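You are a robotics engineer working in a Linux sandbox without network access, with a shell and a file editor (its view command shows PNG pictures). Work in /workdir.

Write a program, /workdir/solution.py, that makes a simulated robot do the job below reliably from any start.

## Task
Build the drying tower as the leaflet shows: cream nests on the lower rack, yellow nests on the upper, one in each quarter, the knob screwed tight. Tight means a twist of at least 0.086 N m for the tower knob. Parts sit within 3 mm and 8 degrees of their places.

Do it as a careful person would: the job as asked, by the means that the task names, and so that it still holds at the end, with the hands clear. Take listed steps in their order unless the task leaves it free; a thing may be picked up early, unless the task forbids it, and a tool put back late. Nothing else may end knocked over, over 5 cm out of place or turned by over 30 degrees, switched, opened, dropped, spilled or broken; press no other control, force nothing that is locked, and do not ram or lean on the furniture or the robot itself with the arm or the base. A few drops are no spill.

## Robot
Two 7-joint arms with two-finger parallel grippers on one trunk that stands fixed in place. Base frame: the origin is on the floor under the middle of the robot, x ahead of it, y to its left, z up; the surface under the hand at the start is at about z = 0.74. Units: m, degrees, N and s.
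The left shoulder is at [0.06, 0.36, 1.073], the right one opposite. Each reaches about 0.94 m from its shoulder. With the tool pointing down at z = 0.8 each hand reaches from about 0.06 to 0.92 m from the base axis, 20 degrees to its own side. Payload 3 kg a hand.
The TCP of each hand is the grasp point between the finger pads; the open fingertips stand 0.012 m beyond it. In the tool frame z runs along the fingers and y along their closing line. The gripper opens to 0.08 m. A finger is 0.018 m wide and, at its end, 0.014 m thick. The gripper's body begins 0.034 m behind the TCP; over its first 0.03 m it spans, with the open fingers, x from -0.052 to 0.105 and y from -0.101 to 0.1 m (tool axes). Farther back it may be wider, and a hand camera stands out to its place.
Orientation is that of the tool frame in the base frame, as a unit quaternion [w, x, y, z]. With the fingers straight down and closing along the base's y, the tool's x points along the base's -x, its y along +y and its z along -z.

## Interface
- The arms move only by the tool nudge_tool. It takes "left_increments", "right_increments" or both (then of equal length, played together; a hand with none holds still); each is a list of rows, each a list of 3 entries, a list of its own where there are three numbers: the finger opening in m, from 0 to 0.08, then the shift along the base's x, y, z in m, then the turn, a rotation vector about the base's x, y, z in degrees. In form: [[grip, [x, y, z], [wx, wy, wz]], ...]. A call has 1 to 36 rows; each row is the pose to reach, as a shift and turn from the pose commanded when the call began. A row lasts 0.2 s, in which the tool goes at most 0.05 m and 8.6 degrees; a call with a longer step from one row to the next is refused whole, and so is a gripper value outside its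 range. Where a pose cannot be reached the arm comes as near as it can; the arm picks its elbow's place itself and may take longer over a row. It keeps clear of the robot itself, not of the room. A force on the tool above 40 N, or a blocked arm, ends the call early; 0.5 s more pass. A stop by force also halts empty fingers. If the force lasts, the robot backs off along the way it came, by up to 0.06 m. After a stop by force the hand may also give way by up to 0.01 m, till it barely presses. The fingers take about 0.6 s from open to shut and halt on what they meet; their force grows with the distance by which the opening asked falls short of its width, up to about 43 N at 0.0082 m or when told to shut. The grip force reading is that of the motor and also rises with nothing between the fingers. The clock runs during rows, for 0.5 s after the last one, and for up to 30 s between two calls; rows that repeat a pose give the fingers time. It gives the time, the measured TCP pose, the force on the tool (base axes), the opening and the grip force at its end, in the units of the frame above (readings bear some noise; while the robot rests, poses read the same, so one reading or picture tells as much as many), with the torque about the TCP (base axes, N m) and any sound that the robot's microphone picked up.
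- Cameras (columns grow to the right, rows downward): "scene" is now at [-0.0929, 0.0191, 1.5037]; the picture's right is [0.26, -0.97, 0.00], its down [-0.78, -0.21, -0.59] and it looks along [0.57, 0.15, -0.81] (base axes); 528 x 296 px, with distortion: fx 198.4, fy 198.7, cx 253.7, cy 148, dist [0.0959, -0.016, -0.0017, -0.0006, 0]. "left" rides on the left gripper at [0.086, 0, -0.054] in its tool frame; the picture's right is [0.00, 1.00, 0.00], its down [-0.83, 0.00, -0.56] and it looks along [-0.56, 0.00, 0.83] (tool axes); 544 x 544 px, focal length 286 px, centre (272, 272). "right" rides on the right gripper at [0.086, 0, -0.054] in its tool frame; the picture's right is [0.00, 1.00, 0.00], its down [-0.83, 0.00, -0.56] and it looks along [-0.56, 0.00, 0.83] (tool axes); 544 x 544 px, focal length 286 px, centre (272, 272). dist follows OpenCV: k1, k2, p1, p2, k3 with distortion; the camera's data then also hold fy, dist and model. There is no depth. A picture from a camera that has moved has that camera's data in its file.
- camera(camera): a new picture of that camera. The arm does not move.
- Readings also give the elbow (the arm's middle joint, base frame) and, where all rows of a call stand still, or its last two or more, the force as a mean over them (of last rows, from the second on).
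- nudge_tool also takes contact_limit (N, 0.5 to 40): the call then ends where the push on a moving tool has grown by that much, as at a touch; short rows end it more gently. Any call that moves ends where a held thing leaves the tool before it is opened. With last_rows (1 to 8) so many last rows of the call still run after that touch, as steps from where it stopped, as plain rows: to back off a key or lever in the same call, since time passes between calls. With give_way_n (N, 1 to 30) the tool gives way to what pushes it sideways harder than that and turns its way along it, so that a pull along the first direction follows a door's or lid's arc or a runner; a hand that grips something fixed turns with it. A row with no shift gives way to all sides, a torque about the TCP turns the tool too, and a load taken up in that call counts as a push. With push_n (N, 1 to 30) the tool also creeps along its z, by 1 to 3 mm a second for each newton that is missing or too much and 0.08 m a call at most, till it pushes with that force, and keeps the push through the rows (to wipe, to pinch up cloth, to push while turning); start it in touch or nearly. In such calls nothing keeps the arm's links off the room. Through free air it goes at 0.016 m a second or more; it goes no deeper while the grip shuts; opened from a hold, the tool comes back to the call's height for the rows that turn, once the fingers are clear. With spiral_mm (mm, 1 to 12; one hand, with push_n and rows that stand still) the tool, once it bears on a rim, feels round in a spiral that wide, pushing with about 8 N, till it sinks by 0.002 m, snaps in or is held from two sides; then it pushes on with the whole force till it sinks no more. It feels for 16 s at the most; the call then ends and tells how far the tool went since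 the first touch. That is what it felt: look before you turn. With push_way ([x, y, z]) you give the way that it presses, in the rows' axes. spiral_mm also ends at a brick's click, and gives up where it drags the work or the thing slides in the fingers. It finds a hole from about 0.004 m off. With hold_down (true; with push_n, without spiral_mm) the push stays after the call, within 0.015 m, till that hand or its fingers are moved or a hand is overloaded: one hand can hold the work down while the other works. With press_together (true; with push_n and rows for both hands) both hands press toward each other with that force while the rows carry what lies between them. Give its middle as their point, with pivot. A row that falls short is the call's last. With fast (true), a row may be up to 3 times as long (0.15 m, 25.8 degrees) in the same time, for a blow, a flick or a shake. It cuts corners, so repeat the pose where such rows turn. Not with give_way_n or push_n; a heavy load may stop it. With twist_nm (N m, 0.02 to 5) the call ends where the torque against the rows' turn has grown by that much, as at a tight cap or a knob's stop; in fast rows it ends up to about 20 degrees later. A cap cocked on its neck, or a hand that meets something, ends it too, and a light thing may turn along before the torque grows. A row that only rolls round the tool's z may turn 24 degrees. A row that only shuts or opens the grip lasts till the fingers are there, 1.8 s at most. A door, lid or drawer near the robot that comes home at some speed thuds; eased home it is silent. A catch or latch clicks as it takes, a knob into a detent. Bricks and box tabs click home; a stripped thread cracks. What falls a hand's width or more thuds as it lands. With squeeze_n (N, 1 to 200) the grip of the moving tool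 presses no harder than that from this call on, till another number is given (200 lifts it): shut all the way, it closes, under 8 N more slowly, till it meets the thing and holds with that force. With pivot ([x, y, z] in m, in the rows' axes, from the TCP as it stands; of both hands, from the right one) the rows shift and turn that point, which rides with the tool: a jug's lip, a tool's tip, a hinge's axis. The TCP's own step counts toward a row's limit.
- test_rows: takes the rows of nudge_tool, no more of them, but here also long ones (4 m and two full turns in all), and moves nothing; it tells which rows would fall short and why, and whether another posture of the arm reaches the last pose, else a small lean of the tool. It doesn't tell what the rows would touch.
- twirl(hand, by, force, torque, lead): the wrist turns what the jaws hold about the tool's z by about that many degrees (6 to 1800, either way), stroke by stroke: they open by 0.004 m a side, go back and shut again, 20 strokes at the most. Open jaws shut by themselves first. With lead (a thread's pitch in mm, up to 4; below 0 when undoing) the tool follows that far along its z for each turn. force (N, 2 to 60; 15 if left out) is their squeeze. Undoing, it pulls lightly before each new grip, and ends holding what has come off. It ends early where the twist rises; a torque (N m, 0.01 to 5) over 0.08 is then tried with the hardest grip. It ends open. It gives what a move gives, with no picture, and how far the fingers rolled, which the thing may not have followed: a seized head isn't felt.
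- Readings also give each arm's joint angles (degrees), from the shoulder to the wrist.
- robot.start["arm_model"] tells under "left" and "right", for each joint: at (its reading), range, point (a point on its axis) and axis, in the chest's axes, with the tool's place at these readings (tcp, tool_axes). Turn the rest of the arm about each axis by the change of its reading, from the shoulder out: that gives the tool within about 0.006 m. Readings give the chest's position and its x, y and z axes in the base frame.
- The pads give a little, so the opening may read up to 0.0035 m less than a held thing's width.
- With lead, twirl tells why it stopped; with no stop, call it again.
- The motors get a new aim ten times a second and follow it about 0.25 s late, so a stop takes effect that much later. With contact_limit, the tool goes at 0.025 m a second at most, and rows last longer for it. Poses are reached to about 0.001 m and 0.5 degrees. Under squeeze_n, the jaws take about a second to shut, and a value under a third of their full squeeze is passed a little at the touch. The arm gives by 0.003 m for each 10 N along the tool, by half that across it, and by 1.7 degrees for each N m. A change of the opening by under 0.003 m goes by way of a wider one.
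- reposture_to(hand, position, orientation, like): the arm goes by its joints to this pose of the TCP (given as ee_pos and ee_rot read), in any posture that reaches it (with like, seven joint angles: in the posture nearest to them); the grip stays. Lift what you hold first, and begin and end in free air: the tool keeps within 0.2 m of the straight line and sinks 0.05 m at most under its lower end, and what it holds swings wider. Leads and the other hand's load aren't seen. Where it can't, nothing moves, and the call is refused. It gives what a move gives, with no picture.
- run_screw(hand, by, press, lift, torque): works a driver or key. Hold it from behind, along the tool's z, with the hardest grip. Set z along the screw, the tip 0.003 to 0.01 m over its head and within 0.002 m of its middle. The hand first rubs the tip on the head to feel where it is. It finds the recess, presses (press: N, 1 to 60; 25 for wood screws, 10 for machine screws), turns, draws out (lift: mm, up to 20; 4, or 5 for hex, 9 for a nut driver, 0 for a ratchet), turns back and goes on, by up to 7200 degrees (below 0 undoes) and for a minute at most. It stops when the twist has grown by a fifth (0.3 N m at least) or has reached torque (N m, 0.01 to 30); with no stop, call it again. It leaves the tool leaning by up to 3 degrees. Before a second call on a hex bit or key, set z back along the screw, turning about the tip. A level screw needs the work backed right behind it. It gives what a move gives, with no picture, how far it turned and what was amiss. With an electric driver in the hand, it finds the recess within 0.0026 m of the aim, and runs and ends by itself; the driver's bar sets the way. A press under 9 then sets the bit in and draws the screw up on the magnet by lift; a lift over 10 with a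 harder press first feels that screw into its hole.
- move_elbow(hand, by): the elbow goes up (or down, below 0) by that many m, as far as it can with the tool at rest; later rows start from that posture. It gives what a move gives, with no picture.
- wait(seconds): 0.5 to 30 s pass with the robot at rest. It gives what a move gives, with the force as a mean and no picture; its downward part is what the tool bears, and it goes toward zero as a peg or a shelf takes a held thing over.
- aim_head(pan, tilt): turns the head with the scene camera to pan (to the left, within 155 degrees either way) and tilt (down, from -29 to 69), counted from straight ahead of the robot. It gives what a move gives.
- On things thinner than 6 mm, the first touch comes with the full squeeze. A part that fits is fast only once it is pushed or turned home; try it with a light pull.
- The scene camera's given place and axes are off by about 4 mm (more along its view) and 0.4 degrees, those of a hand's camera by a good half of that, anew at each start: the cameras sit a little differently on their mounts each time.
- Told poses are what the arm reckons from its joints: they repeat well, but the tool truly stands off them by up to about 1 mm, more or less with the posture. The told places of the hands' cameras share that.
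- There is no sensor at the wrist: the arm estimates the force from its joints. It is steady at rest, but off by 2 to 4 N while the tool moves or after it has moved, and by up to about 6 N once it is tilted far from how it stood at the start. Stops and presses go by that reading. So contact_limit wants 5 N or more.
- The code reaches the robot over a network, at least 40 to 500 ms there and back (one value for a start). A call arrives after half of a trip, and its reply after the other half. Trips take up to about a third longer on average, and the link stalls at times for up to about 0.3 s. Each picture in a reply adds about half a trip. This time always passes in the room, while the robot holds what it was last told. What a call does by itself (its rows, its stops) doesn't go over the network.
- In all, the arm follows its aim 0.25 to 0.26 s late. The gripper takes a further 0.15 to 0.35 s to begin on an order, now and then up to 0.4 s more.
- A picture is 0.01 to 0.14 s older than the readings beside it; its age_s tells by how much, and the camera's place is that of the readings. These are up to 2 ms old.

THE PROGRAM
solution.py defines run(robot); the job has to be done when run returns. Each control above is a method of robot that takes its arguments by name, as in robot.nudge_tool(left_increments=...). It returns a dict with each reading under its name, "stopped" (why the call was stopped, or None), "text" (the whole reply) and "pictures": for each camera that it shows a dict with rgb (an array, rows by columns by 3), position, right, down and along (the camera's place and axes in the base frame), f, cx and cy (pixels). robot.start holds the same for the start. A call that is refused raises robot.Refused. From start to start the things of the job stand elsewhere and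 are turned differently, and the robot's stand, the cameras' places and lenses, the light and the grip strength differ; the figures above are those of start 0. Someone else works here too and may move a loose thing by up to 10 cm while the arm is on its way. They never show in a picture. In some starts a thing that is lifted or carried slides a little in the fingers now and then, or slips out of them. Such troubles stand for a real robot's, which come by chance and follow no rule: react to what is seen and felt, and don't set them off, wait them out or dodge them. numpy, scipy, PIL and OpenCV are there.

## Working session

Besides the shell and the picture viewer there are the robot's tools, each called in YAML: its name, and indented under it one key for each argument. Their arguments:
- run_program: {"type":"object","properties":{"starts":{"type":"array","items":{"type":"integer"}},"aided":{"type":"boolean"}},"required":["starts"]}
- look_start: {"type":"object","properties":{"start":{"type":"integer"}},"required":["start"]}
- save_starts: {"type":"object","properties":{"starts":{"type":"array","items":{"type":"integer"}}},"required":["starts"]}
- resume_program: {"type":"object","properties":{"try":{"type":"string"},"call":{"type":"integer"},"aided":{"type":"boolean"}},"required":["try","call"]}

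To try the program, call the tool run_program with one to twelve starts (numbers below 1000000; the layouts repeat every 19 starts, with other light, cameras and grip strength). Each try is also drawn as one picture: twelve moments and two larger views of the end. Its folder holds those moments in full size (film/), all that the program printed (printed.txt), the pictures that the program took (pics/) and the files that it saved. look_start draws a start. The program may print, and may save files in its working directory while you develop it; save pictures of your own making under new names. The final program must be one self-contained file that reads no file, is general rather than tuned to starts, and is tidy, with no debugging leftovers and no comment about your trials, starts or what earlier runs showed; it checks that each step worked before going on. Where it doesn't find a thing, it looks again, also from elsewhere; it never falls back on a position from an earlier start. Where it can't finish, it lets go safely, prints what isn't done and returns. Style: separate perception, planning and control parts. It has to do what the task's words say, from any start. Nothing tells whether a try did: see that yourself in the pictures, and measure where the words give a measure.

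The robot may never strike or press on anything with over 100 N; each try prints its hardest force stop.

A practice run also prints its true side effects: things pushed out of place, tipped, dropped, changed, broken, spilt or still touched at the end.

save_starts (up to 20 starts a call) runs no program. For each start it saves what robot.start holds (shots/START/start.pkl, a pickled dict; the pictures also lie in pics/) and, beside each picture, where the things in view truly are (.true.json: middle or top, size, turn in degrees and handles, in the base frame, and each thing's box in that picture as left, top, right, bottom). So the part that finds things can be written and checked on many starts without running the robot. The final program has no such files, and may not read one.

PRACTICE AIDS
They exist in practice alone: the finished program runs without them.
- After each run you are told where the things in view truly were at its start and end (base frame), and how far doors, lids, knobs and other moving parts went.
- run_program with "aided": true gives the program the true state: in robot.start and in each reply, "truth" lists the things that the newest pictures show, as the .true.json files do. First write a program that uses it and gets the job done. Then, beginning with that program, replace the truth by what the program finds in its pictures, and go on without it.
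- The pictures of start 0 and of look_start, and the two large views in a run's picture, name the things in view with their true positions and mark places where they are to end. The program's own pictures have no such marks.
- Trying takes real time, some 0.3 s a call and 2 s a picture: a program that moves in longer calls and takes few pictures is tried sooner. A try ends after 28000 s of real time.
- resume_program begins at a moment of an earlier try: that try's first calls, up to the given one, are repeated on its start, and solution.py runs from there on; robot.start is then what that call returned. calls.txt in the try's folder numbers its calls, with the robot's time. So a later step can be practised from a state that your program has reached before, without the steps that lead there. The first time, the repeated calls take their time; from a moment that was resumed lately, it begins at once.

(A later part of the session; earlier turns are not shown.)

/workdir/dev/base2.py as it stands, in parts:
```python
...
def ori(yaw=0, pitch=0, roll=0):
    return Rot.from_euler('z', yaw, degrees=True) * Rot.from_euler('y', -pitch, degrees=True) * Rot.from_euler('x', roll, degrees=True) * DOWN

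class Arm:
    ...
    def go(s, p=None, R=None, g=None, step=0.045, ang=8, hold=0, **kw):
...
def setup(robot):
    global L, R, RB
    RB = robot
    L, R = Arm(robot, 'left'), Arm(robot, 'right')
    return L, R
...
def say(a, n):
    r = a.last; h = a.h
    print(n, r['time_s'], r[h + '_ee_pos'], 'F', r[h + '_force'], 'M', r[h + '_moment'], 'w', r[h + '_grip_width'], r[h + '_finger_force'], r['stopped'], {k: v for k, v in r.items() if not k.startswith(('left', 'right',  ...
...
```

resume_program:
  try: "005_start0"
  call: 125
  aided: true

```text
start 0: the program ran to its end; ended at 429 s after 109 calls; force stops 0; side effects: none; picture: runs/006_start0/film.png
truly, at the start (base frame, m): tower foot middle [0.574, 0.09, 0.796], turned -101.0 degrees; pink mesh rack middle [0.408, 0.353, 0.75], turned -90.0 degrees; cream steamed nest middle [0.369, -0.069, 0.748], turned 12.0 degrees; cream steamed nest middle [0.559, -0.09, 0.748], turned 50.0 degrees; cream steamed nest middle [0.437, 0.047, 0.748], turned -3.0 degrees; cream steamed nest middle [0.722, 0.038, 0.748], turned -102.0 degrees; pink mesh rack middle [0.642, 0.33, 0.75], turned -68.0 degrees; yellow steamed nest middle [0.471, -0.063, 0.748], turned -176.0 degrees; yellow steamed nest middle [0.371, -0.237, 0.748], turned 54.0 degrees; yellow steamed nest middle [0.636, -0.181, 0.748], turned -101.0 degrees; yellow steamed nest middle [0.795, -0.126, 0.748], turned 15.0 degrees; bamboo spacer middle [0.485, 0.209, 0.757], turned 74.0 degrees; tower knob middle [0.335, 0.094, 0.757], turned -47.0 degrees; sunflower oil bottle middle [0.858, -0.5, 0.936], turned -80.0 degrees; lid middle [0.638, -0.6, 0.888], turned -90.0 degrees; sample tin middle [0.638, -0.6, 0.84],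 turned -90.0 degrees
truly, at the end (base frame, m): tower foot middle [0.576, 0.091, 0.796], turned -103.0 degrees; pink mesh rack middle [0.576, 0.091, 0.774], turned -88.0 degrees; cream steamed nest middle [0.541, 0.126, 0.776], turned 147.0 degrees; cream steamed nest middle [0.54, 0.055, 0.776], turned -86.0 degrees; cream steamed nest middle [0.609, 0.051, 0.776], turned -139.0 degrees; pink mesh rack middle [0.576, 0.092, 0.828], turned -92.0 degrees; yellow steamed nest middle [0.471, -0.063, 0.748], turned -176.0 degrees; yellow steamed nest middle [0.371, -0.237, 0.748], turned 54.0 degrees; yellow steamed nest middle [0.636, -0.181, 0.748], turned -101.0 degrees; yellow steamed nest middle [0.795, -0.126, 0.748], turned 15.0 degrees; tower knob middle [0.576, 0.091, 0.856], turned 75.0 degrees; leaflet middle [0.885, 0.156, 0.873], turned -89.0 degrees
free [0.05 0.07 0.06 0.06 0.06 0.06] [('tower f', -103.0), ('pink me', -88.0), ('pink me', -92.0), ('tower k', 102.0)]
free ccw [0.13 0.14 0.15 0.15 0.15 0.15]
free cw [0.02 0.02 0.02 0.03 0.04 0.03]
shut 346.4 [0.5758, 0.0921, 0.8705] F [0.7, 0.8, 0.4] M [-0.25, 0.01, 0.04] w 0.0324 42.8 None {}
shut [0.04 0.04 0.04 0.03 0.04 0.03] [('tower f', -103.0), ('pink me', -88.0), ('pink me', -92.0), ('tower k', 102.0)]
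0 [0.03 0.02 0.03 0.02 0.01 0.03] 0.023 [('tower f', -103.0), ('pink me', -88.0), ('pink me', -92.0), ('tower k', 99.0)] 88.4428141117096
1 [0.03 0.02 0.02 0.03 0.02 0.02] 0.023 [('tower f', -103.0), ('pink me', -88.0), ('pink me', -92.0), ('tower k', 96.0)] 114.5780520439148
2 [0.01 0.01 0.02 0.   0.01 0.02] 0.012 [('tower f', -103.0), ('pink me', -88.0), ('pink me', -92.0), ('tower k', 93.0)] 144.35079407691956
3 [ 0.    0.    0.    0.   -0.02 -0.01] -0.005 [('tower f', -103.0), ('pink me', -88.0), ('pink me', -92.0), ('tower k', 90.0)] 174.96149492263794
4 [-0.06 -0.06 -0.06 -0.06 -0.06 -0.04] -0.057 [('tower f', -103.0), ('pink me', -88.0), ('pink me', -92.0), ('tower k', 87.0)] 204.99744272232056
5 [ 0.    0.    0.   -0.01 -0.01  0.  ] -0.003 [('tower f', -103.0), ('pink me', -88.0), ('pink me', -92.0), ('tower k', 84.0)] 239.94899344444275
6 [-0.06 -0.05 -0.05 -0.05 -0.04 -0.04] -0.048 [('tower f', -103.0), ('pink me', -88.0), ('pink me', -92.0), ('tower k', 81.0)] 268.0510447025299
7 [-0.06 -0.07 -0.07 -0.06 -0.06 -0.06] -0.063 [('tower f', -103.0), ('pink me', -88.0), ('pink me', -92.0), ('tower k', 78.0)] 297.87695956230164
8 [-0.06 -0.05 -0.04 -0.05 -0.05 -0.04] -0.048 [('tower f', -103.0), ('pink me', -88.0), ('pink me', -92.0), ('tower k', 75.0)] 330.7979290485382
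open [-0.05 -0.06 -0.06 -0.05 -0.05 -0.05] [('tower f', -103.0), ('pink me', -88.0), ('pink me', -92.0), ('tower k', 75.0)]
```

```bash
cd /workdir; cat dev/base2.py > solution.py; cat >> solution.py <<'E'
import time
def both(robot, L, R, pl, Rl, pr, Rr):
    n = 1; D = []
    for a, p, Q in ((L, pl, Rl), (R, pr, Rr)):
        d = np.array(p) - a.p; w = (Q * a.R.inv()).as_rotvec(degrees=True); D.append((d, w))
        n = max(n, int(np.ceil(max(np.linalg.norm(d) / .045, np.linalg.norm(w) / (8 if np.linalg.norm(d) > 0 else 22)))))
        a.p, a.R = np.array(p), Q
    rows = [[[.08, list(d * min(1, (i + 1) / n)), list(w * min(1, (i + 1) / n))] for i in range(n + 1)] for d, w in D]
    r = robot.nudge_tool(left_increments=rows[0], right_increments=rows[1])
    L.last = R.last = r
    if r['stopped']: print(r['stopped'])
def run(robot):
    t0 = time.time()
    L, R = setup(robot)
    T = robot.start['truth']
    def pic(a, n):
        r = RB.camera(camera=a.h)
        p = r['pictures'][a.h]; p['truth'] = r.get('truth'); p['reading'] = {k: v for k, v in a.last.items() if k not in ('pictures', 'text', 'truth')}
        pickle.dump(p, open(n + '.pkl', 'wb'))
        return r
    for k, (x, y, z, yaw) in enumerate([(.58, .22, 1.08, 0), (.36, .22, 1.08, 0), (.47, .2, .93, 0), (.47, .2, .93, 75), (.47, .2, .93, -75), (.47, .2, .93, -150)]):
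        both(robot, L, R, [x, y + .08, z], ori(yaw), [x, -y + .08, z], ori(-yaw))
        pic(L, 'sL%d' % k); pic(R, 'sR%d' % k)
    both(robot, L, R, [.47, .28, .93], ori(0), [.47, -.12, .93], ori(0))
    both(robot, L, R, [.4, .4, 1.03], ori(0), [.4, -.4, 1.03], ori(0))
    print('survey', L.last['time_s'], time.time() - t0)
    F = np.array([t for t in T if 'foot' in t['name']][0]['centre'][:2])
    def near(r, t):
        c = [u for u in r['truth'] if u['name'] == t['name']]
        return [(u['centre'], u['yaw'], u['tilt']) for u in c if np.hypot(*(np.array(u['centre'][:2]) - r['pictures'][list(r['pictures'])[0]]['position'][:2])) < .13]
    def iso(t):
        return min(np.hypot(*(np.array(t['centre'][:2]) - u['centre'][:2])) - u['size'][0] / 2 for u in T if u is not t)
    for name, z, sq, op in (('rack', .759, 20, .05), ('spacer', .772, 15, .05), ('knob', .765, 15, .055), ('cream', .7555, 4, .068), ('yellow', .7555, 4, .068)):
        c = [t for t in T if name in t['name'] and t['centre'][0] < .66]
        if not c: continue
        t = max(c, key=iso); xy = np.array(t['centre'][:2])
        a = L if xy[1] > .05 else R
        if name == 'rack': yaw = (t['yaw'] + 45) % 90 - 90
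        else:
            def sc(y):
                u = np.array([-np.sin(np.radians(y)), np.cos(np.radians(y))])
                return min(np.hypot(*(xy + s * .042 * u - o['centre'][:2])) - o['size'][0] / 2 for o in T if o is not t for s in (-1, 1))
            yaw = max(range(-60, 61, 15), key=sc)
        a.go([*xy, .93], ori(yaw), op); a.go([*xy, z + .06], hold=1); r = pic(a, name + '_hover'); print(name, t['centre'], 'now', near(r, t))
        n = near(r, t)
        if not n or np.hypot(*(np.array(n[0][0][:2]) - xy)) > .004:
            a.go([*xy, .93]); a.go([.4, .4 if a is L else -.4, 1.03], ori(0)); continue
        a.go([*xy, z], step=.02, hold=1); pic(a, name + '_down')
        a.go(g=0, squeeze_n=sq); say(a, name + ' shut')
        for j, P in enumerate(([*xy, .9], [.55, .05, .92], [*xy, .9])):
            a.go(P, hold=1); r = pic(a, name + '_held%d' % j); print('  held', a.last['time_s'], a.last[a.h + '_ee_pos'], a.last[a.h + '_grip_width'], a.last[a.h + '_finger_force'], near(r, t))
            if a.last['stopped']: print(a.last['text'][:300]); break
        else:
            a.go([*xy, z + .015]); a.go([*xy, z - .002], contact_limit=5); say(a, 'down')
        a.go(g=op, hold=2); a.go([*a.p[:2], .93]); pic(a, name + '_after')
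        a.go([.4, .4 if a is L else -.4, 1.03], ori(0))
    def free(P): return min(np.hypot(*(P - u['centre'][:2])) - u['size'][0] / 2 for u in T if 'foot' not in u['name'])
    P = max([F + .07 * np.array([np.cos(w), np.sin(w)]) for w in np.radians(range(100, 261, 10))], key=free)
    L.go([*F, .93], ori(0), .05); L.go([*F, .89], hold=1); pic(L, 'foot_hover')
    if free(P) > .072:
        L.go([*F, .826], step=.02); L.go(g=0, squeeze_n=30); say(L, 'foot'); L.go([*F, .831], step=.003, hold=3); say(L, 'lift'); pic(L, 'foot_held')
        L.go([*P, .831], step=.015); L.go([*P, .824], contact_limit=5); say(L, 'set'); L.go(g=.05, hold=2); L.go([*P, .93])
    print('foot', F, P, free(P), time.time() - t0)
E
```

```text
(no output)
```

run_program:
  starts: [5,10,15,23,27,33]
  aided: true

```text
start 5: the program ran to its end; ended at 146 s after 121 calls; force stops 0; side effects: none; picture: runs/007_start5/film.png
truly, at the start (base frame, m): tower foot middle [0.789, 0.085, 0.796], turned 158.0 degrees; pink mesh rack middle [0.538, 0.293, 0.75], turned 111.0 degrees; cream steamed nest middle [0.516, -0.069, 0.748], turned -159.0 degrees; cream steamed nest middle [0.718, -0.074, 0.748], turned -64.0 degrees; cream steamed nest middle [0.511, -0.288, 0.748], turned -122.0 degrees; cream steamed nest middle [0.772, -0.264, 0.748], turned -19.0 degrees; pink mesh rack middle [0.792, 0.34, 0.75], turned -80.0 degrees; yellow steamed nest middle [0.594, -0.155, 0.748], turned -161.0 degrees; yellow steamed nest middle [0.82, -0.149, 0.748], turned -175.0 degrees; yellow steamed nest middle [0.677, -0.186, 0.748], turned -112.0 degrees; yellow steamed nest middle [0.652, 0.037, 0.748], turned 0.0 degrees; bamboo spacer middle [0.628, 0.1, 0.757],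 turned 155.0 degrees; tower knob middle [0.545, 0.072, 0.757], turned -90.0 degrees; slotted ribbon die middle [0.59, 0.53, 0.747], turned -60.0 degrees; ribbed sleeve middle [0.7, 0.53, 0.759], turned -90.0 degrees; brass noodle die middle [0.55, 0.61, 0.747], turned -90.0 degrees
truly, at the end (base frame, m): tower foot middle [0.744, 0.139, 0.796], turned 158.0 degrees; pink mesh rack middle [0.538, 0.293, 0.75], turned 111.0 degrees; cream steamed nest middle [0.516, -0.069, 0.748], turned -159.0 degrees; cream steamed nest middle [0.718, -0.074, 0.748], turned -64.0 degrees; cream steamed nest middle [0.511, -0.287, 0.748], turned -122.0 degrees; cream steamed nest middle [0.772, -0.264, 0.748], turned -19.0 degrees; pink mesh rack middle [0.792, 0.34, 0.75], turned -80.0 degrees; yellow steamed nest middle [0.593, -0.155, 0.748], turned -161.0 degrees; yellow steamed nest middle [0.82, -0.149, 0.748], turned -175.0 degrees; yellow steamed nest middle [0.677, -0.186, 0.748], turned -112.0 degrees; yellow steamed nest middle [0.652, 0.037, 0.748], turned 0.0 degrees; bamboo spacer middle [0.629, 0.1, 0.757], turned 154.0 degrees; tower knob middle [0.546, 0.073, 0.757], turned -90.0 degrees; leaflet middle [1.034, 0.016, 0.873], turned -90.0 degrees; ribbed sleeve middle [0.7, 0.53, 0.759], turned -90.0 degrees
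 the row's line, as far along as the tool got {}
cream [0.511, -0.288, 0.748] now [([0.511, -0.288, 0.748], -122.0, 0)]
cream shut 92.0 [0.5107, -0.2878, 0.7558] F [1.5, 0.2, 0.5] M [-0.16, 0.52, 0.06] w 0.0502 4.9 None {}
  held 93.7 [0.5102, -0.2883, 0.9005] 0.0502 4.8 [([0.51, -0.288, 0.893], -122.0, 0)]
  held 96.2 [0.5491, 0.0507, 0.9198] 0.0502 5.0 [([0.516, -0.069, 0.748], -159.0, 0), ([0.55, 0.051, 0.913], -122.0, 0)]
  held 98.9 [0.5104, -0.2877, 0.9006] 0.0502 4.6 [([0.511, -0.288, 0.893], -122.0, 0)]
STOP stopped in row 1 (right hand): the force on the tool changed by as much as was asked; the commanded pose now lies on the row's line, as far along as the tool got
down 101.8 [0.5106, -0.287, 0.7557] F [0.4, 1.8, -0.2] M [-0.31, 0.23, -0.02] w 0.0502 4.9 stopped in row 1 (right hand): the force on the tool changed by as much as was asked; the commanded pose now lies on the row's line, as far along as the tool got {}
yellow [0.594, -0.155, 0.748] now [([0.594, -0.155, 0.748], -161.0, 0)]
yellow shut 115.3 [0.594, -0.1557, 0.7551] F [0.7, 1.2, -0.1] M [-0.19, 0.34, 0.04] w 0.0494 4.5 None {}
  held 116.9 [0.594, -0.1561, 0.9002] 0.0494 4.5 [([0.593, -0.155, 0.893], -161.0, 0)]
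  held 118.8 [0.5499, 0.0493, 0.9202] 0.0494 4.5 [([0.549, 0.05, 0.913], -161.0, 0)]
  held 120.9 [0.5943, -0.1558, 0.8995] 0.0494 4.6 [([0.594, -0.155, 0.892], -161.0, 0)]
STOP stopped in row 1 (right hand): the force on the tool changed by as much as was asked; the commanded pose now lies on the row's line, as far along as the tool got
down 123.8 [0.5939, -0.1558, 0.7545] F [1.7, 2.0, -0.5] M [-0.09, 0.19, 0.14] w 0.0494 5.0 stopped in row 1 (right hand): the force on the tool changed by as much as was asked; the commanded pose now lies on the row's line, as far along as the tool got {}
foot 138.9 [0.7889, 0.0848, 0.8264] F [0.1, -0.2, -0.1] M [0.05, 0.14, -0.13] w 0.0098 30.8 None {}
lift 140.5 [0.7888, 0.0855, 0.8288] F [0.0, -1.2, -5.8] M [0.15, 0.08, -0.15] w 0.0098 31.0 None {}
STOP stopped in row 1 (left hand): the force on the tool changed by as much as was asked; the commanded pose now lies on the row's line, as far along as the tool got
set 143.5 [0.7443, 0.1385, 0.8263] F [0.1, -1.6, -4.8] M [0.08, 0.03, 0.07] w 0.0098 31.4 stopped in row 1 (left hand): the force on the tool changed by as much as was asked; the commanded pose now lies on the row's line, as far along as the tool got {}
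foot [0.789 0.085] [0.74400487 0.13862311] 0.10926558774698444 208.135910987854

start 10: the program ran to its end; ended at 148 s after 108 calls; force stops 0; side effects: none; picture: runs/007_start10/film.png
truly, at the start (base frame, m): tower foot middle [0.628, 0.185, 0.796], turned -12.0 degrees; pink mesh rack middle [0.518, 0.468, 0.75], turned -94.0 degrees; cream steamed nest middle [0.488, -0.002, 0.748], turned -26.0 degrees; cream steamed nest middle [0.764, 0.02, 0.748], turned 64.0 degrees; cream steamed nest middle [0.687, -0.078, 0.748], turned -68.0 degrees; cream steamed nest middle [0.768, 0.163, 0.748], turned -135.0 degrees; pink mesh rack middle [0.772, 0.464, 0.75], turned -81.0 degrees; yellow steamed nest middle [0.576, 0.023, 0.748], turned 158.0 degrees; yellow steamed nest middle [0.524, -0.12, 0.748], turned -53.0 degrees; yellow steamed nest middle [0.673, 0.016, 0.748], turned -102.0 degrees; yellow steamed nest middle [0.751, -0.155, 0.748], turned 176.0 degrees; bamboo spacer middle [0.457, 0.263, 0.757], turned -104.0 degrees; tower knob middle [0.475, 0.15, 0.757], turned 3.0 degrees; slotted ribbon die middle [0.54, 0.63, 0.747], turned -60.0 degrees; ribbed sleeve middle [0.65, 0.63, 0.759], turned -90.0 degrees; brass noodle die middle [0.5, 0.71, 0.747], turned -90.0 degrees
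truly, at the end (base frame, m): tower foot middle [0.616, 0.255, 0.796], turned -12.0 degrees; pink mesh rack middle [0.519, 0.468, 0.75], turned -94.0 degrees; cream steamed nest middle [0.488, -0.001, 0.748], turned -26.0 degrees; cream steamed nest middle [0.764, 0.02, 0.748], turned 64.0 degrees; cream steamed nest middle [0.687, -0.078, 0.748], turned -68.0 degrees; cream steamed nest middle [0.768, 0.163, 0.748], turned -135.0 degrees; pink mesh rack middle [0.772, 0.464, 0.75], turned -81.0 degrees; yellow steamed nest middle [0.576, 0.023, 0.748], turned 158.0 degrees; yellow steamed nest middle [0.524, -0.12, 0.748], turned -53.0 degrees; yellow steamed nest middle [0.673, 0.016, 0.748], turned -102.0 degrees; yellow steamed nest middle [0.751, -0.155, 0.748], turned 176.0 degrees; bamboo spacer middle [0.456, 0.263, 0.757], turned -104.0 degrees; tower knob middle [0.474, 0.15, 0.757], turned 3.0 degrees; leaflet middle [0.972, 0.106, 0.873], turned -91.0 degrees; lid middle [0.738, -0.55, 0.888], turned -90.0 degrees; ribbed sleeve middle [0.65, 0.63, 0.759], turned -90.0 degrees
 as the tool got {}
knob [0.475, 0.15, 0.757] now [([0.475, 0.15, 0.757], 3.0, 0)]
knob shut 82.3 [0.4742, 0.1505, 0.7648] F [-0.7, -0.1, 0.4] M [0.06, -0.2, 0.08] w 0.0332 12.6 None {}
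  held 84.0 [0.4736, 0.1504, 0.9] 0.0332 12.7 [([0.473, 0.15, 0.892], 3.0, 0)]
  held 85.8 [0.5493, 0.0499, 0.9198] 0.0332 13.0 [([0.549, 0.05, 0.912], 3.0, 0)]
  held 87.6 [0.4746, 0.1505, 0.9001] 0.0332 13.2 [([0.474, 0.151, 0.892], 3.0, 0)]
STOP stopped in row 1 (left hand): the force on the tool changed by as much as was asked; the commanded pose now lies on the row's line, as far along as the tool got
down 90.9 [0.4747, 0.1504, 0.765] F [0.0, 0.4, 1.2] M [-0.09, 0.1, -0.08] w 0.0332 12.7 stopped in row 1 (left hand): the force on the tool changed by as much as was asked; the commanded pose now lies on the row's line, as far along as the tool got {}
cream [0.488, -0.002, 0.748] now [([0.488, -0.002, 0.748], -26.0, 0)]
cream shut 106.2 [0.4877, -0.0016, 0.7552] F [-0.1, 0.6, -1.3] M [-0.02, -0.09, 0.19] w 0.05 5.9 None {}
  held 107.9 [0.4874, -0.0017, 0.8994] 0.05 5.6 [([0.487, -0.002, 0.892], -26.0, 0)]
  held 109.5 [0.5501, 0.0501, 0.92] 0.05 5.6 [([0.55, 0.05, 0.913], -26.0, 0)]
  held 111.1 [0.4873, -0.0017, 0.8996] 0.05 5.8 [([0.487, -0.002, 0.892], -26.0, 0)]
STOP stopped in row 1 (right hand): the force on the tool changed by as much as was asked; the commanded pose now lies on the row's line, as far along as the tool got
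down 114.4 [0.488, -0.0017, 0.7546] F [0.8, 0.1, 0.6] M [0.04, 0.14, -0.14] w 0.05 5.4 stopped in row 1 (right hand): the force on the tool changed by as much as was asked; the commanded pose now lies on the row's line, as far along as the tool got {}
yellow [0.524, -0.12, 0.748] now [([0.576, 0.023, 0.748], 158.0, 0), ([0.524, -0.12, 0.748], -53.0, 0)]
foot 139.4 [0.6274, 0.1841, 0.8262] F [-1.6, 0.1, -0.2] M [0.06, 0.02, 0.01] w 0.0098 26.2 None {}
lift 141.1 [0.6275, 0.1851, 0.829] F [-1.0, -0.5, -7.8] M [0.31, -0.04, -0.17] w 0.0098 27.1 None {}
STOP stopped in row 1 (left hand): the force on the tool changed by as much as was asked; the commanded pose now lies on the row's line, as far along as the tool got
set 145.0 [0.6153, 0.2537, 0.8323] F [-0.8, -1.0, -5.0] M [0.31, -0.13, -0.23] w 0.0096 25.2 stopped in row 1 (left hand): the force on the tool changed by as much as was asked; the commanded pose now lies on the row's line, as far along as the tool got {}
foot [0.628 0.185] [0.61584463 0.25393654] 0.14536510975415537 218.19280362129211

start 15: the program ran to its end; ended at 142 s after 121 calls; force stops 0; side effects: none; picture: runs/007_start15/film.png
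truly, at the start (base frame, m): tower foot middle [0.726, 0.096, 0.796], turned 170.0 degrees; pink mesh rack middle [0.524, 0.42, 0.75], turned -94.0 degrees; cream steamed nest middle [0.727, -0.04, 0.748], turned -96.0 degrees; cream steamed nest middle [0.676, -0.166, 0.748], turned 97.0 degrees; cream steamed nest middle [0.658, -0.254, 0.748], turned -60.0 degrees; cream steamed nest middle [0.592, 0.195, 0.748], turned 134.0 degrees; pink mesh rack middle [0.753, 0.356, 0.75], turned -88.0 degrees; yellow steamed nest middle [0.611, -0.047, 0.748], turned -110.0 degrees; yellow steamed nest middle [0.588, -0.136, 0.748], turned 38.0 degrees; yellow steamed nest middle [0.75, -0.137, 0.748], turned -7.0 degrees; yellow steamed nest middle [0.868, -0.157, 0.748], turned -68.0 degrees; bamboo spacer middle [0.585, 0.046, 0.757], turned 173.0 degrees; tower knob middle [0.513, -0.152, 0.757], turned -126.0 degrees; ribbed sleeve middle [0.65, 0.58, 0.759], turned -90.0 degrees; slotted ribbon die middle [0.54, 0.58, 0.747], turned -60.0 degrees; lid middle [0.738, -0.6, 0.888], turned -90.0 degrees
truly, at the end (base frame, m): tower foot middle [0.714, 0.165, 0.796], turned 170.0 degrees; pink mesh rack middle [0.524, 0.42, 0.75], turned -94.0 degrees; cream steamed nest middle [0.727, -0.04, 0.748], turned -96.0 degrees; cream steamed nest middle [0.676, -0.166, 0.748], turned 97.0 degrees; cream steamed nest middle [0.658, -0.254, 0.748], turned -60.0 degrees; cream steamed nest middle [0.592, 0.195, 0.748], turned 134.0 degrees; pink mesh rack middle [0.753, 0.356, 0.75], turned -88.0 degrees; yellow steamed nest middle [0.611, -0.047, 0.748], turned -109.0 degrees; yellow steamed nest middle [0.588, -0.136, 0.748], turned 38.0 degrees; yellow steamed nest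 middle [0.75, -0.137, 0.748], turned -7.0 degrees; yellow steamed nest middle [0.868, -0.157, 0.748], turned -68.0 degrees; bamboo spacer middle [0.585, 0.046, 0.757], turned 173.0 degrees; tower knob middle [0.513, -0.152, 0.757], turned -125.0 degrees; leaflet middle [0.971, 0.113, 0.873], turned -92.0 degrees; lid middle [0.738, -0.6, 0.888], turned -90.0 degrees; sample tin middle [0.738, -0.6, 0.84], turned -90.0 degrees
es on the row's line, as far along as the tool got
down 77.9 [0.5135, -0.1513, 0.7651] F [-1.1, -1.8, -0.2] M [0.21, 0.04, -0.07] w 0.0333 13.2 stopped in row 1 (right hand): the force on the tool changed by as much as was asked; the commanded pose now lies on the row's line, as far along as the tool got {}
cream [0.592, 0.195, 0.748] now [([0.592, 0.195, 0.748], 134.0, 0)]
cream shut 92.4 [0.5918, 0.1954, 0.7548] F [-0.1, 0.5, -0.6] M [-0.12, -0.09, 0.21] w 0.0502 4.1 None {}
  held 94.0 [0.5916, 0.1955, 0.8994] 0.0502 4.5 [([0.592, 0.196, 0.893], 134.0, 0)]
  held 95.6 [0.5497, 0.0504, 0.9199] 0.0502 4.3 [([0.55, 0.051, 0.913], 134.0, 0)]
  held 97.4 [0.5918, 0.1962, 0.8993] 0.0502 4.6 [([0.591, 0.196, 0.893], 134.0, 0)]
STOP stopped in row 1 (left hand): the force on the tool changed by as much as was asked; the commanded pose now lies on the row's line, as far along as the tool got
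down 100.3 [0.5918, 0.1955, 0.7548] F [-0.8, 0.8, 0.3] M [-0.07, -0.01, 0.32] w 0.0502 4.5 stopped in row 1 (left hand): the force on the tool changed by as much as was asked; the commanded pose now lies on the row's line, as far along as the tool got {}
yellow [0.611, -0.047, 0.748] now [([0.611, -0.047, 0.748], -110.0, 0), ([0.588, -0.136, 0.748], 38.0, 0)]
yellow shut 113.6 [0.6103, -0.0476, 0.7549] F [-0.8, -1.1, -0.4] M [0.06, 0.13, -0.13] w 0.0496 4.0 None {}
  held 115.2 [0.61, -0.0475, 0.8998] 0.0496 4.5 [([0.61, -0.047, 0.893], -110.0, 0), ([0.588, -0.136, 0.748], 38.0, 0)]
  held 116.6 [0.5492, 0.0496, 0.9202] 0.0496 4.0 [([0.55, 0.05, 0.913], -110.0, 0)]
  held 118.0 [0.6103, -0.0479, 0.8999] 0.0496 3.6 [([0.611, -0.047, 0.893], -110.0, 0), ([0.588, -0.136, 0.748], 38.0, 0)]
down 120.7 [0.6107, -0.0472, 0.7545] F [-2.2, 0.5, 0.5] M [-0.13, -0.21, 0.02] w 0.0496 3.8 None {}
foot 135.0 [0.7263, 0.0963, 0.8262] F [-1.4, 0.6, -0.9] M [-0.06, -0.16, 0.1] w 0.0099 27.8 None {}
lift 136.5 [0.7263, 0.0964, 0.8288] F [-2.0, 2.2, -6.8] M [-0.28, -0.23, 0.18] w 0.0099 28.2 None {}
STOP stopped in row 1 (left hand): the force on the tool changed by as much as was asked; the commanded pose now lies on the row's line, as far along as the tool got
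set 139.4 [0.714, 0.1648, 0.8263] F [-1.1, -0.5, -4.9] M [-0.05, -0.05, 0.15] w 0.0099 27.8 stopped in row 1 (left hand): the force on the tool changed by as much as was asked; the commanded pose now lies on the row's line, as far along as the tool got {}
foot [0.726 0.096] [0.71384463 0.16493654] 0.09999870409776826 211.0687689781189

start 23: the program ran to its end; ended at 154 s after 121 calls; force stops 0; side effects: none; picture: runs/007_start23/film.png
truly, at the start (base frame, m): tower foot middle [0.652, 0.087, 0.796], turned -60.0 degrees; pink mesh rack middle [0.421, 0.39, 0.75], turned -95.0 degrees; cream steamed nest middle [0.393, -0.087, 0.748], turned 61.0 degrees; cream steamed nest middle [0.479, 0.025, 0.748], turned -165.0 degrees; cream steamed nest middle [0.497, 0.101, 0.748], turned 90.0 degrees; cream steamed nest middle [0.566, -0.099, 0.748], turned -80.0 degrees; pink mesh rack middle [0.633, 0.355, 0.75], turned -72.0 degrees; yellow steamed nest middle [0.553, -0.185, 0.748], turned -111.0 degrees; yellow steamed nest middle [0.344, -0.192, 0.748], turned 132.0 degrees; yellow steamed nest middle [0.659, -0.135, 0.748], turned 27.0 degrees; yellow steamed nest middle [0.621, -0.269, 0.748], turned -32.0 degrees; bamboo spacer middle [0.392, 0.08, 0.757], turned 79.0 degrees; tower knob middle [0.334, 0.112, 0.757], turned 107.0 degrees; ribbed sleeve middle [0.55, 0.58, 0.759], turned -90.0 degrees; slotted ribbon die middle [0.44, 0.58, 0.747], turned -60.0 degrees; pipe barrel middle [0.62, 0.67, 0.792], turned -90.0 degrees
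truly, at the end (base frame, m): tower foot middle [0.64, 0.019, 0.796], turned -60.0 degrees; pink mesh rack middle [0.421, 0.391, 0.75], turned -95.0 degrees; cream steamed nest middle [0.393, -0.087, 0.748], turned 61.0 degrees; cream steamed nest middle [0.479, 0.025, 0.748], turned -165.0 degrees; cream steamed nest middle [0.497, 0.101, 0.748], turned 90.0 degrees; cream steamed nest middle [0.566, -0.099, 0.748], turned -80.0 degrees; pink mesh rack middle [0.633, 0.355, 0.75], turned -72.0 degrees; yellow steamed nest middle [0.553, -0.185, 0.748], turned -111.0 degrees; yellow steamed nest middle [0.344, -0.191, 0.748], turned 132.0 degrees; yellow steamed nest middle [0.659, -0.135, 0.748], turned 27.0 degrees; yellow steamed nest middle [0.621, -0.269, 0.748], turned -32.0 degrees; bamboo spacer middle [0.392, 0.08, 0.757], turned 76.0 degrees; tower knob middle [0.335, 0.112, 0.757], turned 107.0 degrees; leaflet middle [0.869, 0.1, 0.873], turned -90.0 degrees; lid middle [0.638, -0.6, 0.888], turned -90.0 degrees; sample tin middle [0.638, -0.6, 0.84], turned -90.0 degrees
now lies on the row's line, as far along as the tool got
down 87.5 [0.3338, 0.1119, 0.7646] F [0.8, 1.2, -0.5] M [-0.04, -0.02, 0.15] w 0.0333 14.2 stopped in row 1 (left hand): the force on the tool changed by as much as was asked; the commanded pose now lies on the row's line, as far along as the tool got {}
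cream [0.393, -0.087, 0.748] now [([0.393, -0.087, 0.748], 61.0, 0)]
cream shut 101.7 [0.3925, -0.0868, 0.7556] F [-1.4, 1.3, -2.3] M [-0.21, -0.13, -0.03] w 0.0502 4.6 None {}
  held 103.3 [0.3923, -0.087, 0.8997] 0.0502 4.5 [([0.392, -0.087, 0.892], 61.0, 0)]
  held 105.4 [0.5493, 0.0495, 0.9194] 0.0502 5.2 [([0.55, 0.05, 0.912], 61.0, 0), ([0.479, 0.025, 0.748], -165.0, 0), ([0.497, 0.101, 0.748], 90.0, 0), ([0.566, -0.099, 0.748], -80.0, 0)]
  held 107.4 [0.3923, -0.0869, 0.8995] 0.0502 4.2 [([0.392, -0.087, 0.892], 61.0, 0)]
STOP stopped in row 1 (right hand): the force on the tool changed by as much as was asked; the commanded pose now lies on the row's line, as far along as the tool got
down 110.5 [0.3929, -0.0867, 0.7551] F [-0.3, 0.5, -0.6] M [-0.23, 0.09, -0.03] w 0.0502 4.6 stopped in row 1 (right hand): the force on the tool changed by as much as was asked; the commanded pose now lies on the row's line, as far along as the tool got {}
yellow [0.344, -0.192, 0.748] now [([0.344, -0.192, 0.748], 132.0, 0)]
yellow shut 123.8 [0.3434, -0.1923, 0.756] F [0.8, -0.6, 0.8] M [0.01, 0.13, -0.07] w 0.0506 3.4 None {}
  held 125.6 [0.3438, -0.1927, 0.8996] 0.0506 2.8 [([0.344, -0.192, 0.892], 132.0, 0)]
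  held 128.3 [0.549, 0.0499, 0.9197] 0.0506 3.3 [([0.55, 0.05, 0.912], 132.0, 0)]
  held 130.9 [0.3435, -0.1926, 0.9] 0.0506 3.4 [([0.344, -0.192, 0.892], 132.0, 0)]
down 133.7 [0.3441, -0.1918, 0.7548] F [0.3, -0.6, 3.3] M [-0.02, 0.05, -0.02] w 0.0506 3.4 None {}
foot 146.2 [0.6519, 0.0875, 0.8265] F [0.7, -2.2, 0.5] M [0.26, 0.11, 0.03] w 0.0099 28.5 None {}
lift 147.9 [0.6522, 0.0874, 0.8286] F [0.7, 2.2, -6.5] M [-0.09, 0.05, 0.0] w 0.0099 28.5 None {}
STOP stopped in row 1 (left hand): the force on the tool changed by as much as was asked; the commanded pose now lies on the row's line, as far along as the tool got
set 151.0 [0.6395, 0.0192, 0.8264] F [1.1, -0.1, -4.8] M [0.06, -0.06, 0.11] w 0.0099 27.7 stopped in row 1 (left hand): the force on the tool changed by as much as was asked; the commanded pose now lies on the row's line, as far along as the tool got {}
foot [0.652 0.087] [0.63984463 0.01806346] 0.1129083886635932 230.71383810043335

start 27: the program ran to its end; ended at 155 s after 121 calls; force stops 0; side effects: none; picture: runs/007_start27/film.png
truly, at the start (base frame, m): tower foot middle [0.63, 0.0, 0.796], turned -112.0 degrees; pink mesh rack middle [0.58, 0.251, 0.75], turned -86.0 degrees; cream steamed nest middle [0.485, -0.141, 0.748], turned -21.0 degrees; cream steamed nest middle [0.631, -0.361, 0.748], turned -119.0 degrees; cream steamed nest middle [0.712, -0.258, 0.748], turned -91.0 degrees; cream steamed nest middle [0.774, -0.028, 0.748], turned 15.0 degrees; pink mesh rack middle [0.793, 0.205, 0.75], turned 5.0 degrees; yellow steamed nest middle [0.647, -0.161, 0.748], turned 168.0 degrees; yellow steamed nest middle [0.529, -0.242, 0.748], turned 177.0 degrees; yellow steamed nest middle [0.783,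 -0.196, 0.748], turned 84.0 degrees; yellow steamed nest middle [0.905, -0.299, 0.748], turned 74.0 degrees; bamboo spacer middle [0.488, -0.057, 0.757], turned 37.0 degrees; tower knob middle [0.636, -0.276, 0.757], turned -138.0 degrees; slotted ribbon die middle [0.59, 0.48, 0.747], turned -60.0 degrees; ribbed sleeve middle [0.7, 0.48, 0.759], turned -90.0 degrees
truly, at the end (base frame, m): tower foot middle [0.576, 0.045, 0.796], turned -112.0 degrees; pink mesh rack middle [0.581, 0.251, 0.75], turned -86.0 degrees; cream steamed nest middle [0.485, -0.141, 0.748], turned -22.0 degrees; cream steamed nest middle [0.631, -0.361, 0.748], turned -119.0 degrees; cream steamed nest middle [0.712, -0.258, 0.748], turned -91.0 degrees; cream steamed nest middle [0.774, -0.028, 0.748], turned 15.0 degrees; pink mesh rack middle [0.793, 0.205, 0.75], turned 5.0 degrees; yellow steamed nest middle [0.647, -0.161, 0.748], turned 168.0 degrees; yellow steamed nest middle [0.529, -0.242, 0.748], turned 177.0 degrees; yellow steamed nest middle [0.783, -0.196, 0.748], turned 84.0 degrees; yellow steamed nest middle [0.905, -0.299, 0.748], turned 74.0 degrees; bamboo spacer middle [0.488, -0.058, 0.757], turned 37.0 degrees; tower knob middle [0.636, -0.275, 0.757], turned -139.0 degrees; leaflet middle [1.003, 0.027, 0.873], turned -90.0 degrees
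 much as was asked; the commanded pose now lies on the row's line, as far along as the tool got {}
cream [0.485, -0.141, 0.748] now [([0.485, -0.141, 0.748], -21.0, 0)]
cream shut 98.6 [0.4851, -0.1411, 0.7554] F [0.8, -0.6, 1.2] M [0.23, 0.18, 0.19] w 0.0501 3.9 None {}
  held 100.2 [0.485, -0.1413, 0.9003] 0.0501 3.1 [([0.485, -0.141, 0.893], -21.0, 0)]
  held 102.1 [0.5499, 0.0497, 0.9199] 0.0501 3.9 [([0.55, 0.05, 0.913], -21.0, 0)]
  held 104.1 [0.4858, -0.1414, 0.9004] 0.0501 3.8 [([0.486, -0.141, 0.893], -21.0, 0)]
STOP stopped in row 1 (right hand): the force on the tool changed by as much as was asked; the commanded pose now lies on the row's line, as far along as the tool got
down 107.2 [0.4849, -0.1408, 0.7546] F [0.9, -1.4, 1.2] M [0.35, 0.18, 0.2] w 0.0501 3.7 stopped in row 1 (right hand): the force on the tool changed by as much as was asked; the commanded pose now lies on the row's line, as far along as the tool got {}
yellow [0.647, -0.161, 0.748] now [([0.647, -0.161, 0.748], 168.0, 0)]
yellow shut 122.5 [0.6472, -0.1615, 0.7554] F [0.8, -0.2, -0.9] M [0.23, 0.21, 0.3] w 0.0501 5.7 None {}
  held 124.1 [0.6473, -0.1618, 0.8998] 0.0501 5.5 [([0.647, -0.161, 0.892], 168.0, 0)]
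  held 126.2 [0.5497, 0.0496, 0.9203] 0.0501 5.4 [([0.549, 0.05, 0.913], 168.0, 0)]
  held 129.2 [0.6478, -0.1607, 0.8996] 0.0501 5.5 [([0.648, -0.16, 0.892], 168.0, 0)]
STOP stopped in row 1 (right hand): the force on the tool changed by as much as was asked; the commanded pose now lies on the row's line, as far along as the tool got
down 132.8 [0.6473, -0.1617, 0.7549] F [2.1, -0.8, 2.2] M [0.25, 0.35, 0.28] w 0.0501 5.4 stopped in row 1 (right hand): the force on the tool changed by as much as was asked; the commanded pose now lies on the row's line, as far along as the tool got {}
foot 147.3 [0.6292, -0.0001, 0.8259] F [1.8, -1.1, 1.4] M [0.02, 0.01, -0.01] w 0.0099 24.6 None {}
lift 148.9 [0.6289, -0.0, 0.8286] F [0.6, -1.9, -5.4] M [0.15, 0.1, -0.14] w 0.0099 23.8 None {}
STOP stopped in row 1 (left hand): the force on the tool changed by as much as was asked; the commanded pose now lies on the row's line, as far along as the tool got
set 151.9 [0.5754, 0.0448, 0.8258] F [0.1, 0.2, -5.6] M [-0.03, 0.02, 0.03] w 0.0099 24.6 stopped in row 1 (left hand): the force on the tool changed by as much as was asked; the commanded pose now lies on the row's line, as far along as the tool got {}
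foot [0.63 0.  ] [0.57637689 0.04499513] 0.11603672559469139 220.2357485294342

start 33: the program ran to its end; ended at 100 s after 77 calls; force stops 0; side effects: none; picture: runs/007_start33/film.png
truly, at the start (base frame, m): tower foot middle [0.592, 0.154, 0.796], turned -85.0 degrees; pink mesh rack middle [0.477, 0.462, 0.75], turned -85.0 degrees; cream steamed nest middle [0.438, -0.099, 0.748], turned -74.0 degrees; cream steamed nest middle [0.577, -0.102, 0.748], turned -154.0 degrees; cream steamed nest middle [0.646, -0.199, 0.748], turned 3.0 degrees; cream steamed nest middle [0.751, -0.018, 0.748], turned -87.0 degrees; pink mesh rack middle [0.692, 0.405, 0.75], turned -86.0 degrees; yellow steamed nest middle [0.471, -0.009, 0.748], turned 107.0 degrees; yellow steamed nest middle [0.462, 0.129, 0.748], turned 81.0 degrees; yellow steamed nest middle [0.742, 0.087, 0.748], turned -173.0 degrees; yellow steamed nest middle [0.779, -0.168, 0.748], turned -93.0 degrees; bamboo spacer middle [0.726, 0.246, 0.757], turned 152.0 degrees; tower knob middle [0.454, 0.227, 0.757], turned 23.0 degrees; slotted ribbon die middle [0.49, 0.63, 0.747], turned -60.0 degrees; ribbed sleeve middle [0.6, 0.63, 0.759], turned -90.0 degrees
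truly, at the end (base frame, m): tower foot middle [0.58, 0.223, 0.796], turned -85.0 degrees; pink mesh rack middle [0.455, 0.513, 0.75], turned -86.0 degrees; cream steamed nest middle [0.438, -0.099, 0.748], turned -74.0 degrees; cream steamed nest middle [0.577, -0.102, 0.748], turned -154.0 degrees; cream steamed nest middle [0.646, -0.199, 0.748], turned 3.0 degrees; cream steamed nest middle [0.751, -0.018, 0.748], turned -87.0 degrees; pink mesh rack middle [0.692, 0.405, 0.75], turned -86.0 degrees; yellow steamed nest middle [0.471, -0.009, 0.748], turned 107.0 degrees; yellow steamed nest middle [0.462, 0.129, 0.748], turned 81.0 degrees; yellow steamed nest middle [0.742, 0.087, 0.748], turned -173.0 degrees; yellow steamed nest middle [0.779, -0.168, 0.748], turned -93.0 degrees; bamboo spacer middle [0.726, 0.246, 0.757], turned 152.0 degrees; tower knob middle [0.454, 0.227, 0.757], turned 22.0 degrees; lid middle [0.688, -0.55, 0.888], turned -90.0 degrees; leaflet middle [0.931, 0.132, 0.873], turned -89.0 degrees; sample tin middle [0.688, -0.55, 0.84], turned -90.0 degrees
0)]
knob [0.454, 0.227, 0.757] now [([0.454, 0.227, 0.757], 23.0, 0)]
knob shut 35.8 [0.4537, 0.2273, 0.7648] F [1.2, 0.8, 1.4] M [-0.03, 0.32, 0.02] w 0.0332 15.0 None {}
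  held 37.5 [0.4534, 0.2274, 0.8998] 0.0332 14.6 [([0.453, 0.227, 0.892], 22.0, 0)]
  held 39.8 [0.5499, 0.0496, 0.92] 0.0332 15.3 [([0.55, 0.05, 0.912], 22.0, 0)]
  held 41.9 [0.4536, 0.2275, 0.9003] 0.0332 15.1 [([0.454, 0.227, 0.893], 22.0, 0)]
STOP stopped in row 1 (left hand): the force on the tool changed by as much as was asked; the commanded pose now lies on the row's line, as far along as the tool got
down 45.3 [0.4539, 0.2264, 0.7645] F [1.3, 0.6, 1.9] M [0.01, 0.17, 0.07] w 0.0332 15.5 stopped in row 1 (left hand): the force on the tool changed by as much as was asked; the commanded pose now lies on the row's line, as far along as the tool got {}
cream [0.577, -0.102, 0.748] now [([0.438, -0.099, 0.748], -74.0, 0), ([0.577, -0.102, 0.748], -154.0, 0)]
yellow [0.471, -0.009, 0.748] now [([0.471, -0.009, 0.748], 107.0, 0)]
yellow shut 70.1 [0.4703, -0.0093, 0.7555] F [-1.3, -0.4, -1.2] M [-0.11, -0.2, 0.14] w 0.0505 4.2 None {}
  held 71.7 [0.4708, -0.0087, 0.8999] 0.0502 3.8 [([0.471, -0.009, 0.892], 107.0, 0)]
  held 73.5 [0.5496, 0.0502, 0.9198] 0.0502 4.1 [([0.549, 0.05, 0.913], 107.0, 0)]
  held 75.2 [0.4705, -0.0092, 0.9003] 0.0502 4.0 [([0.471, -0.009, 0.893], 107.0, 0)]
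STOP stopped in row 1 (right hand): the force on the tool changed by as much as was asked; the commanded pose now lies on the row's line, as far along as the tool got
down 78.4 [0.4711, -0.0093, 0.7552] F [-1.5, -0.9, -0.1] M [0.09, -0.17, 0.11] w 0.0502 3.4 stopped in row 1 (right hand): the force on the tool changed by as much as was asked; the commanded pose now lies on the row's line, as far along as the tool got {}
foot 92.5 [0.5918, 0.1547, 0.826] F [0.5, 0.9, 1.7] M [-0.11, 0.13, -0.04] w 0.0099 31.2 None {}
lift 94.2 [0.5915, 0.1552, 0.829] F [0.3, 0.0, -5.8] M [0.05, 0.15, -0.04] w 0.0099 31.8 None {}
STOP stopped in row 1 (left hand): the force on the tool changed by as much as was asked; the commanded pose now lies on the row's line, as far along as the tool got
set 97.4 [0.5797, 0.2238, 0.8261] F [-0.7, -0.5, -5.3] M [-0.02, -0.23, -0.07] w 0.0099 31.3 stopped in row 1 (left hand): the force on the tool changed by as much as was asked; the commanded pose now lies on the row's line, as far along as the tool got {}
foot [0.592 0.154] [0.57984463 0.22293654] 0.10891021392917312 137.1806139945984
```

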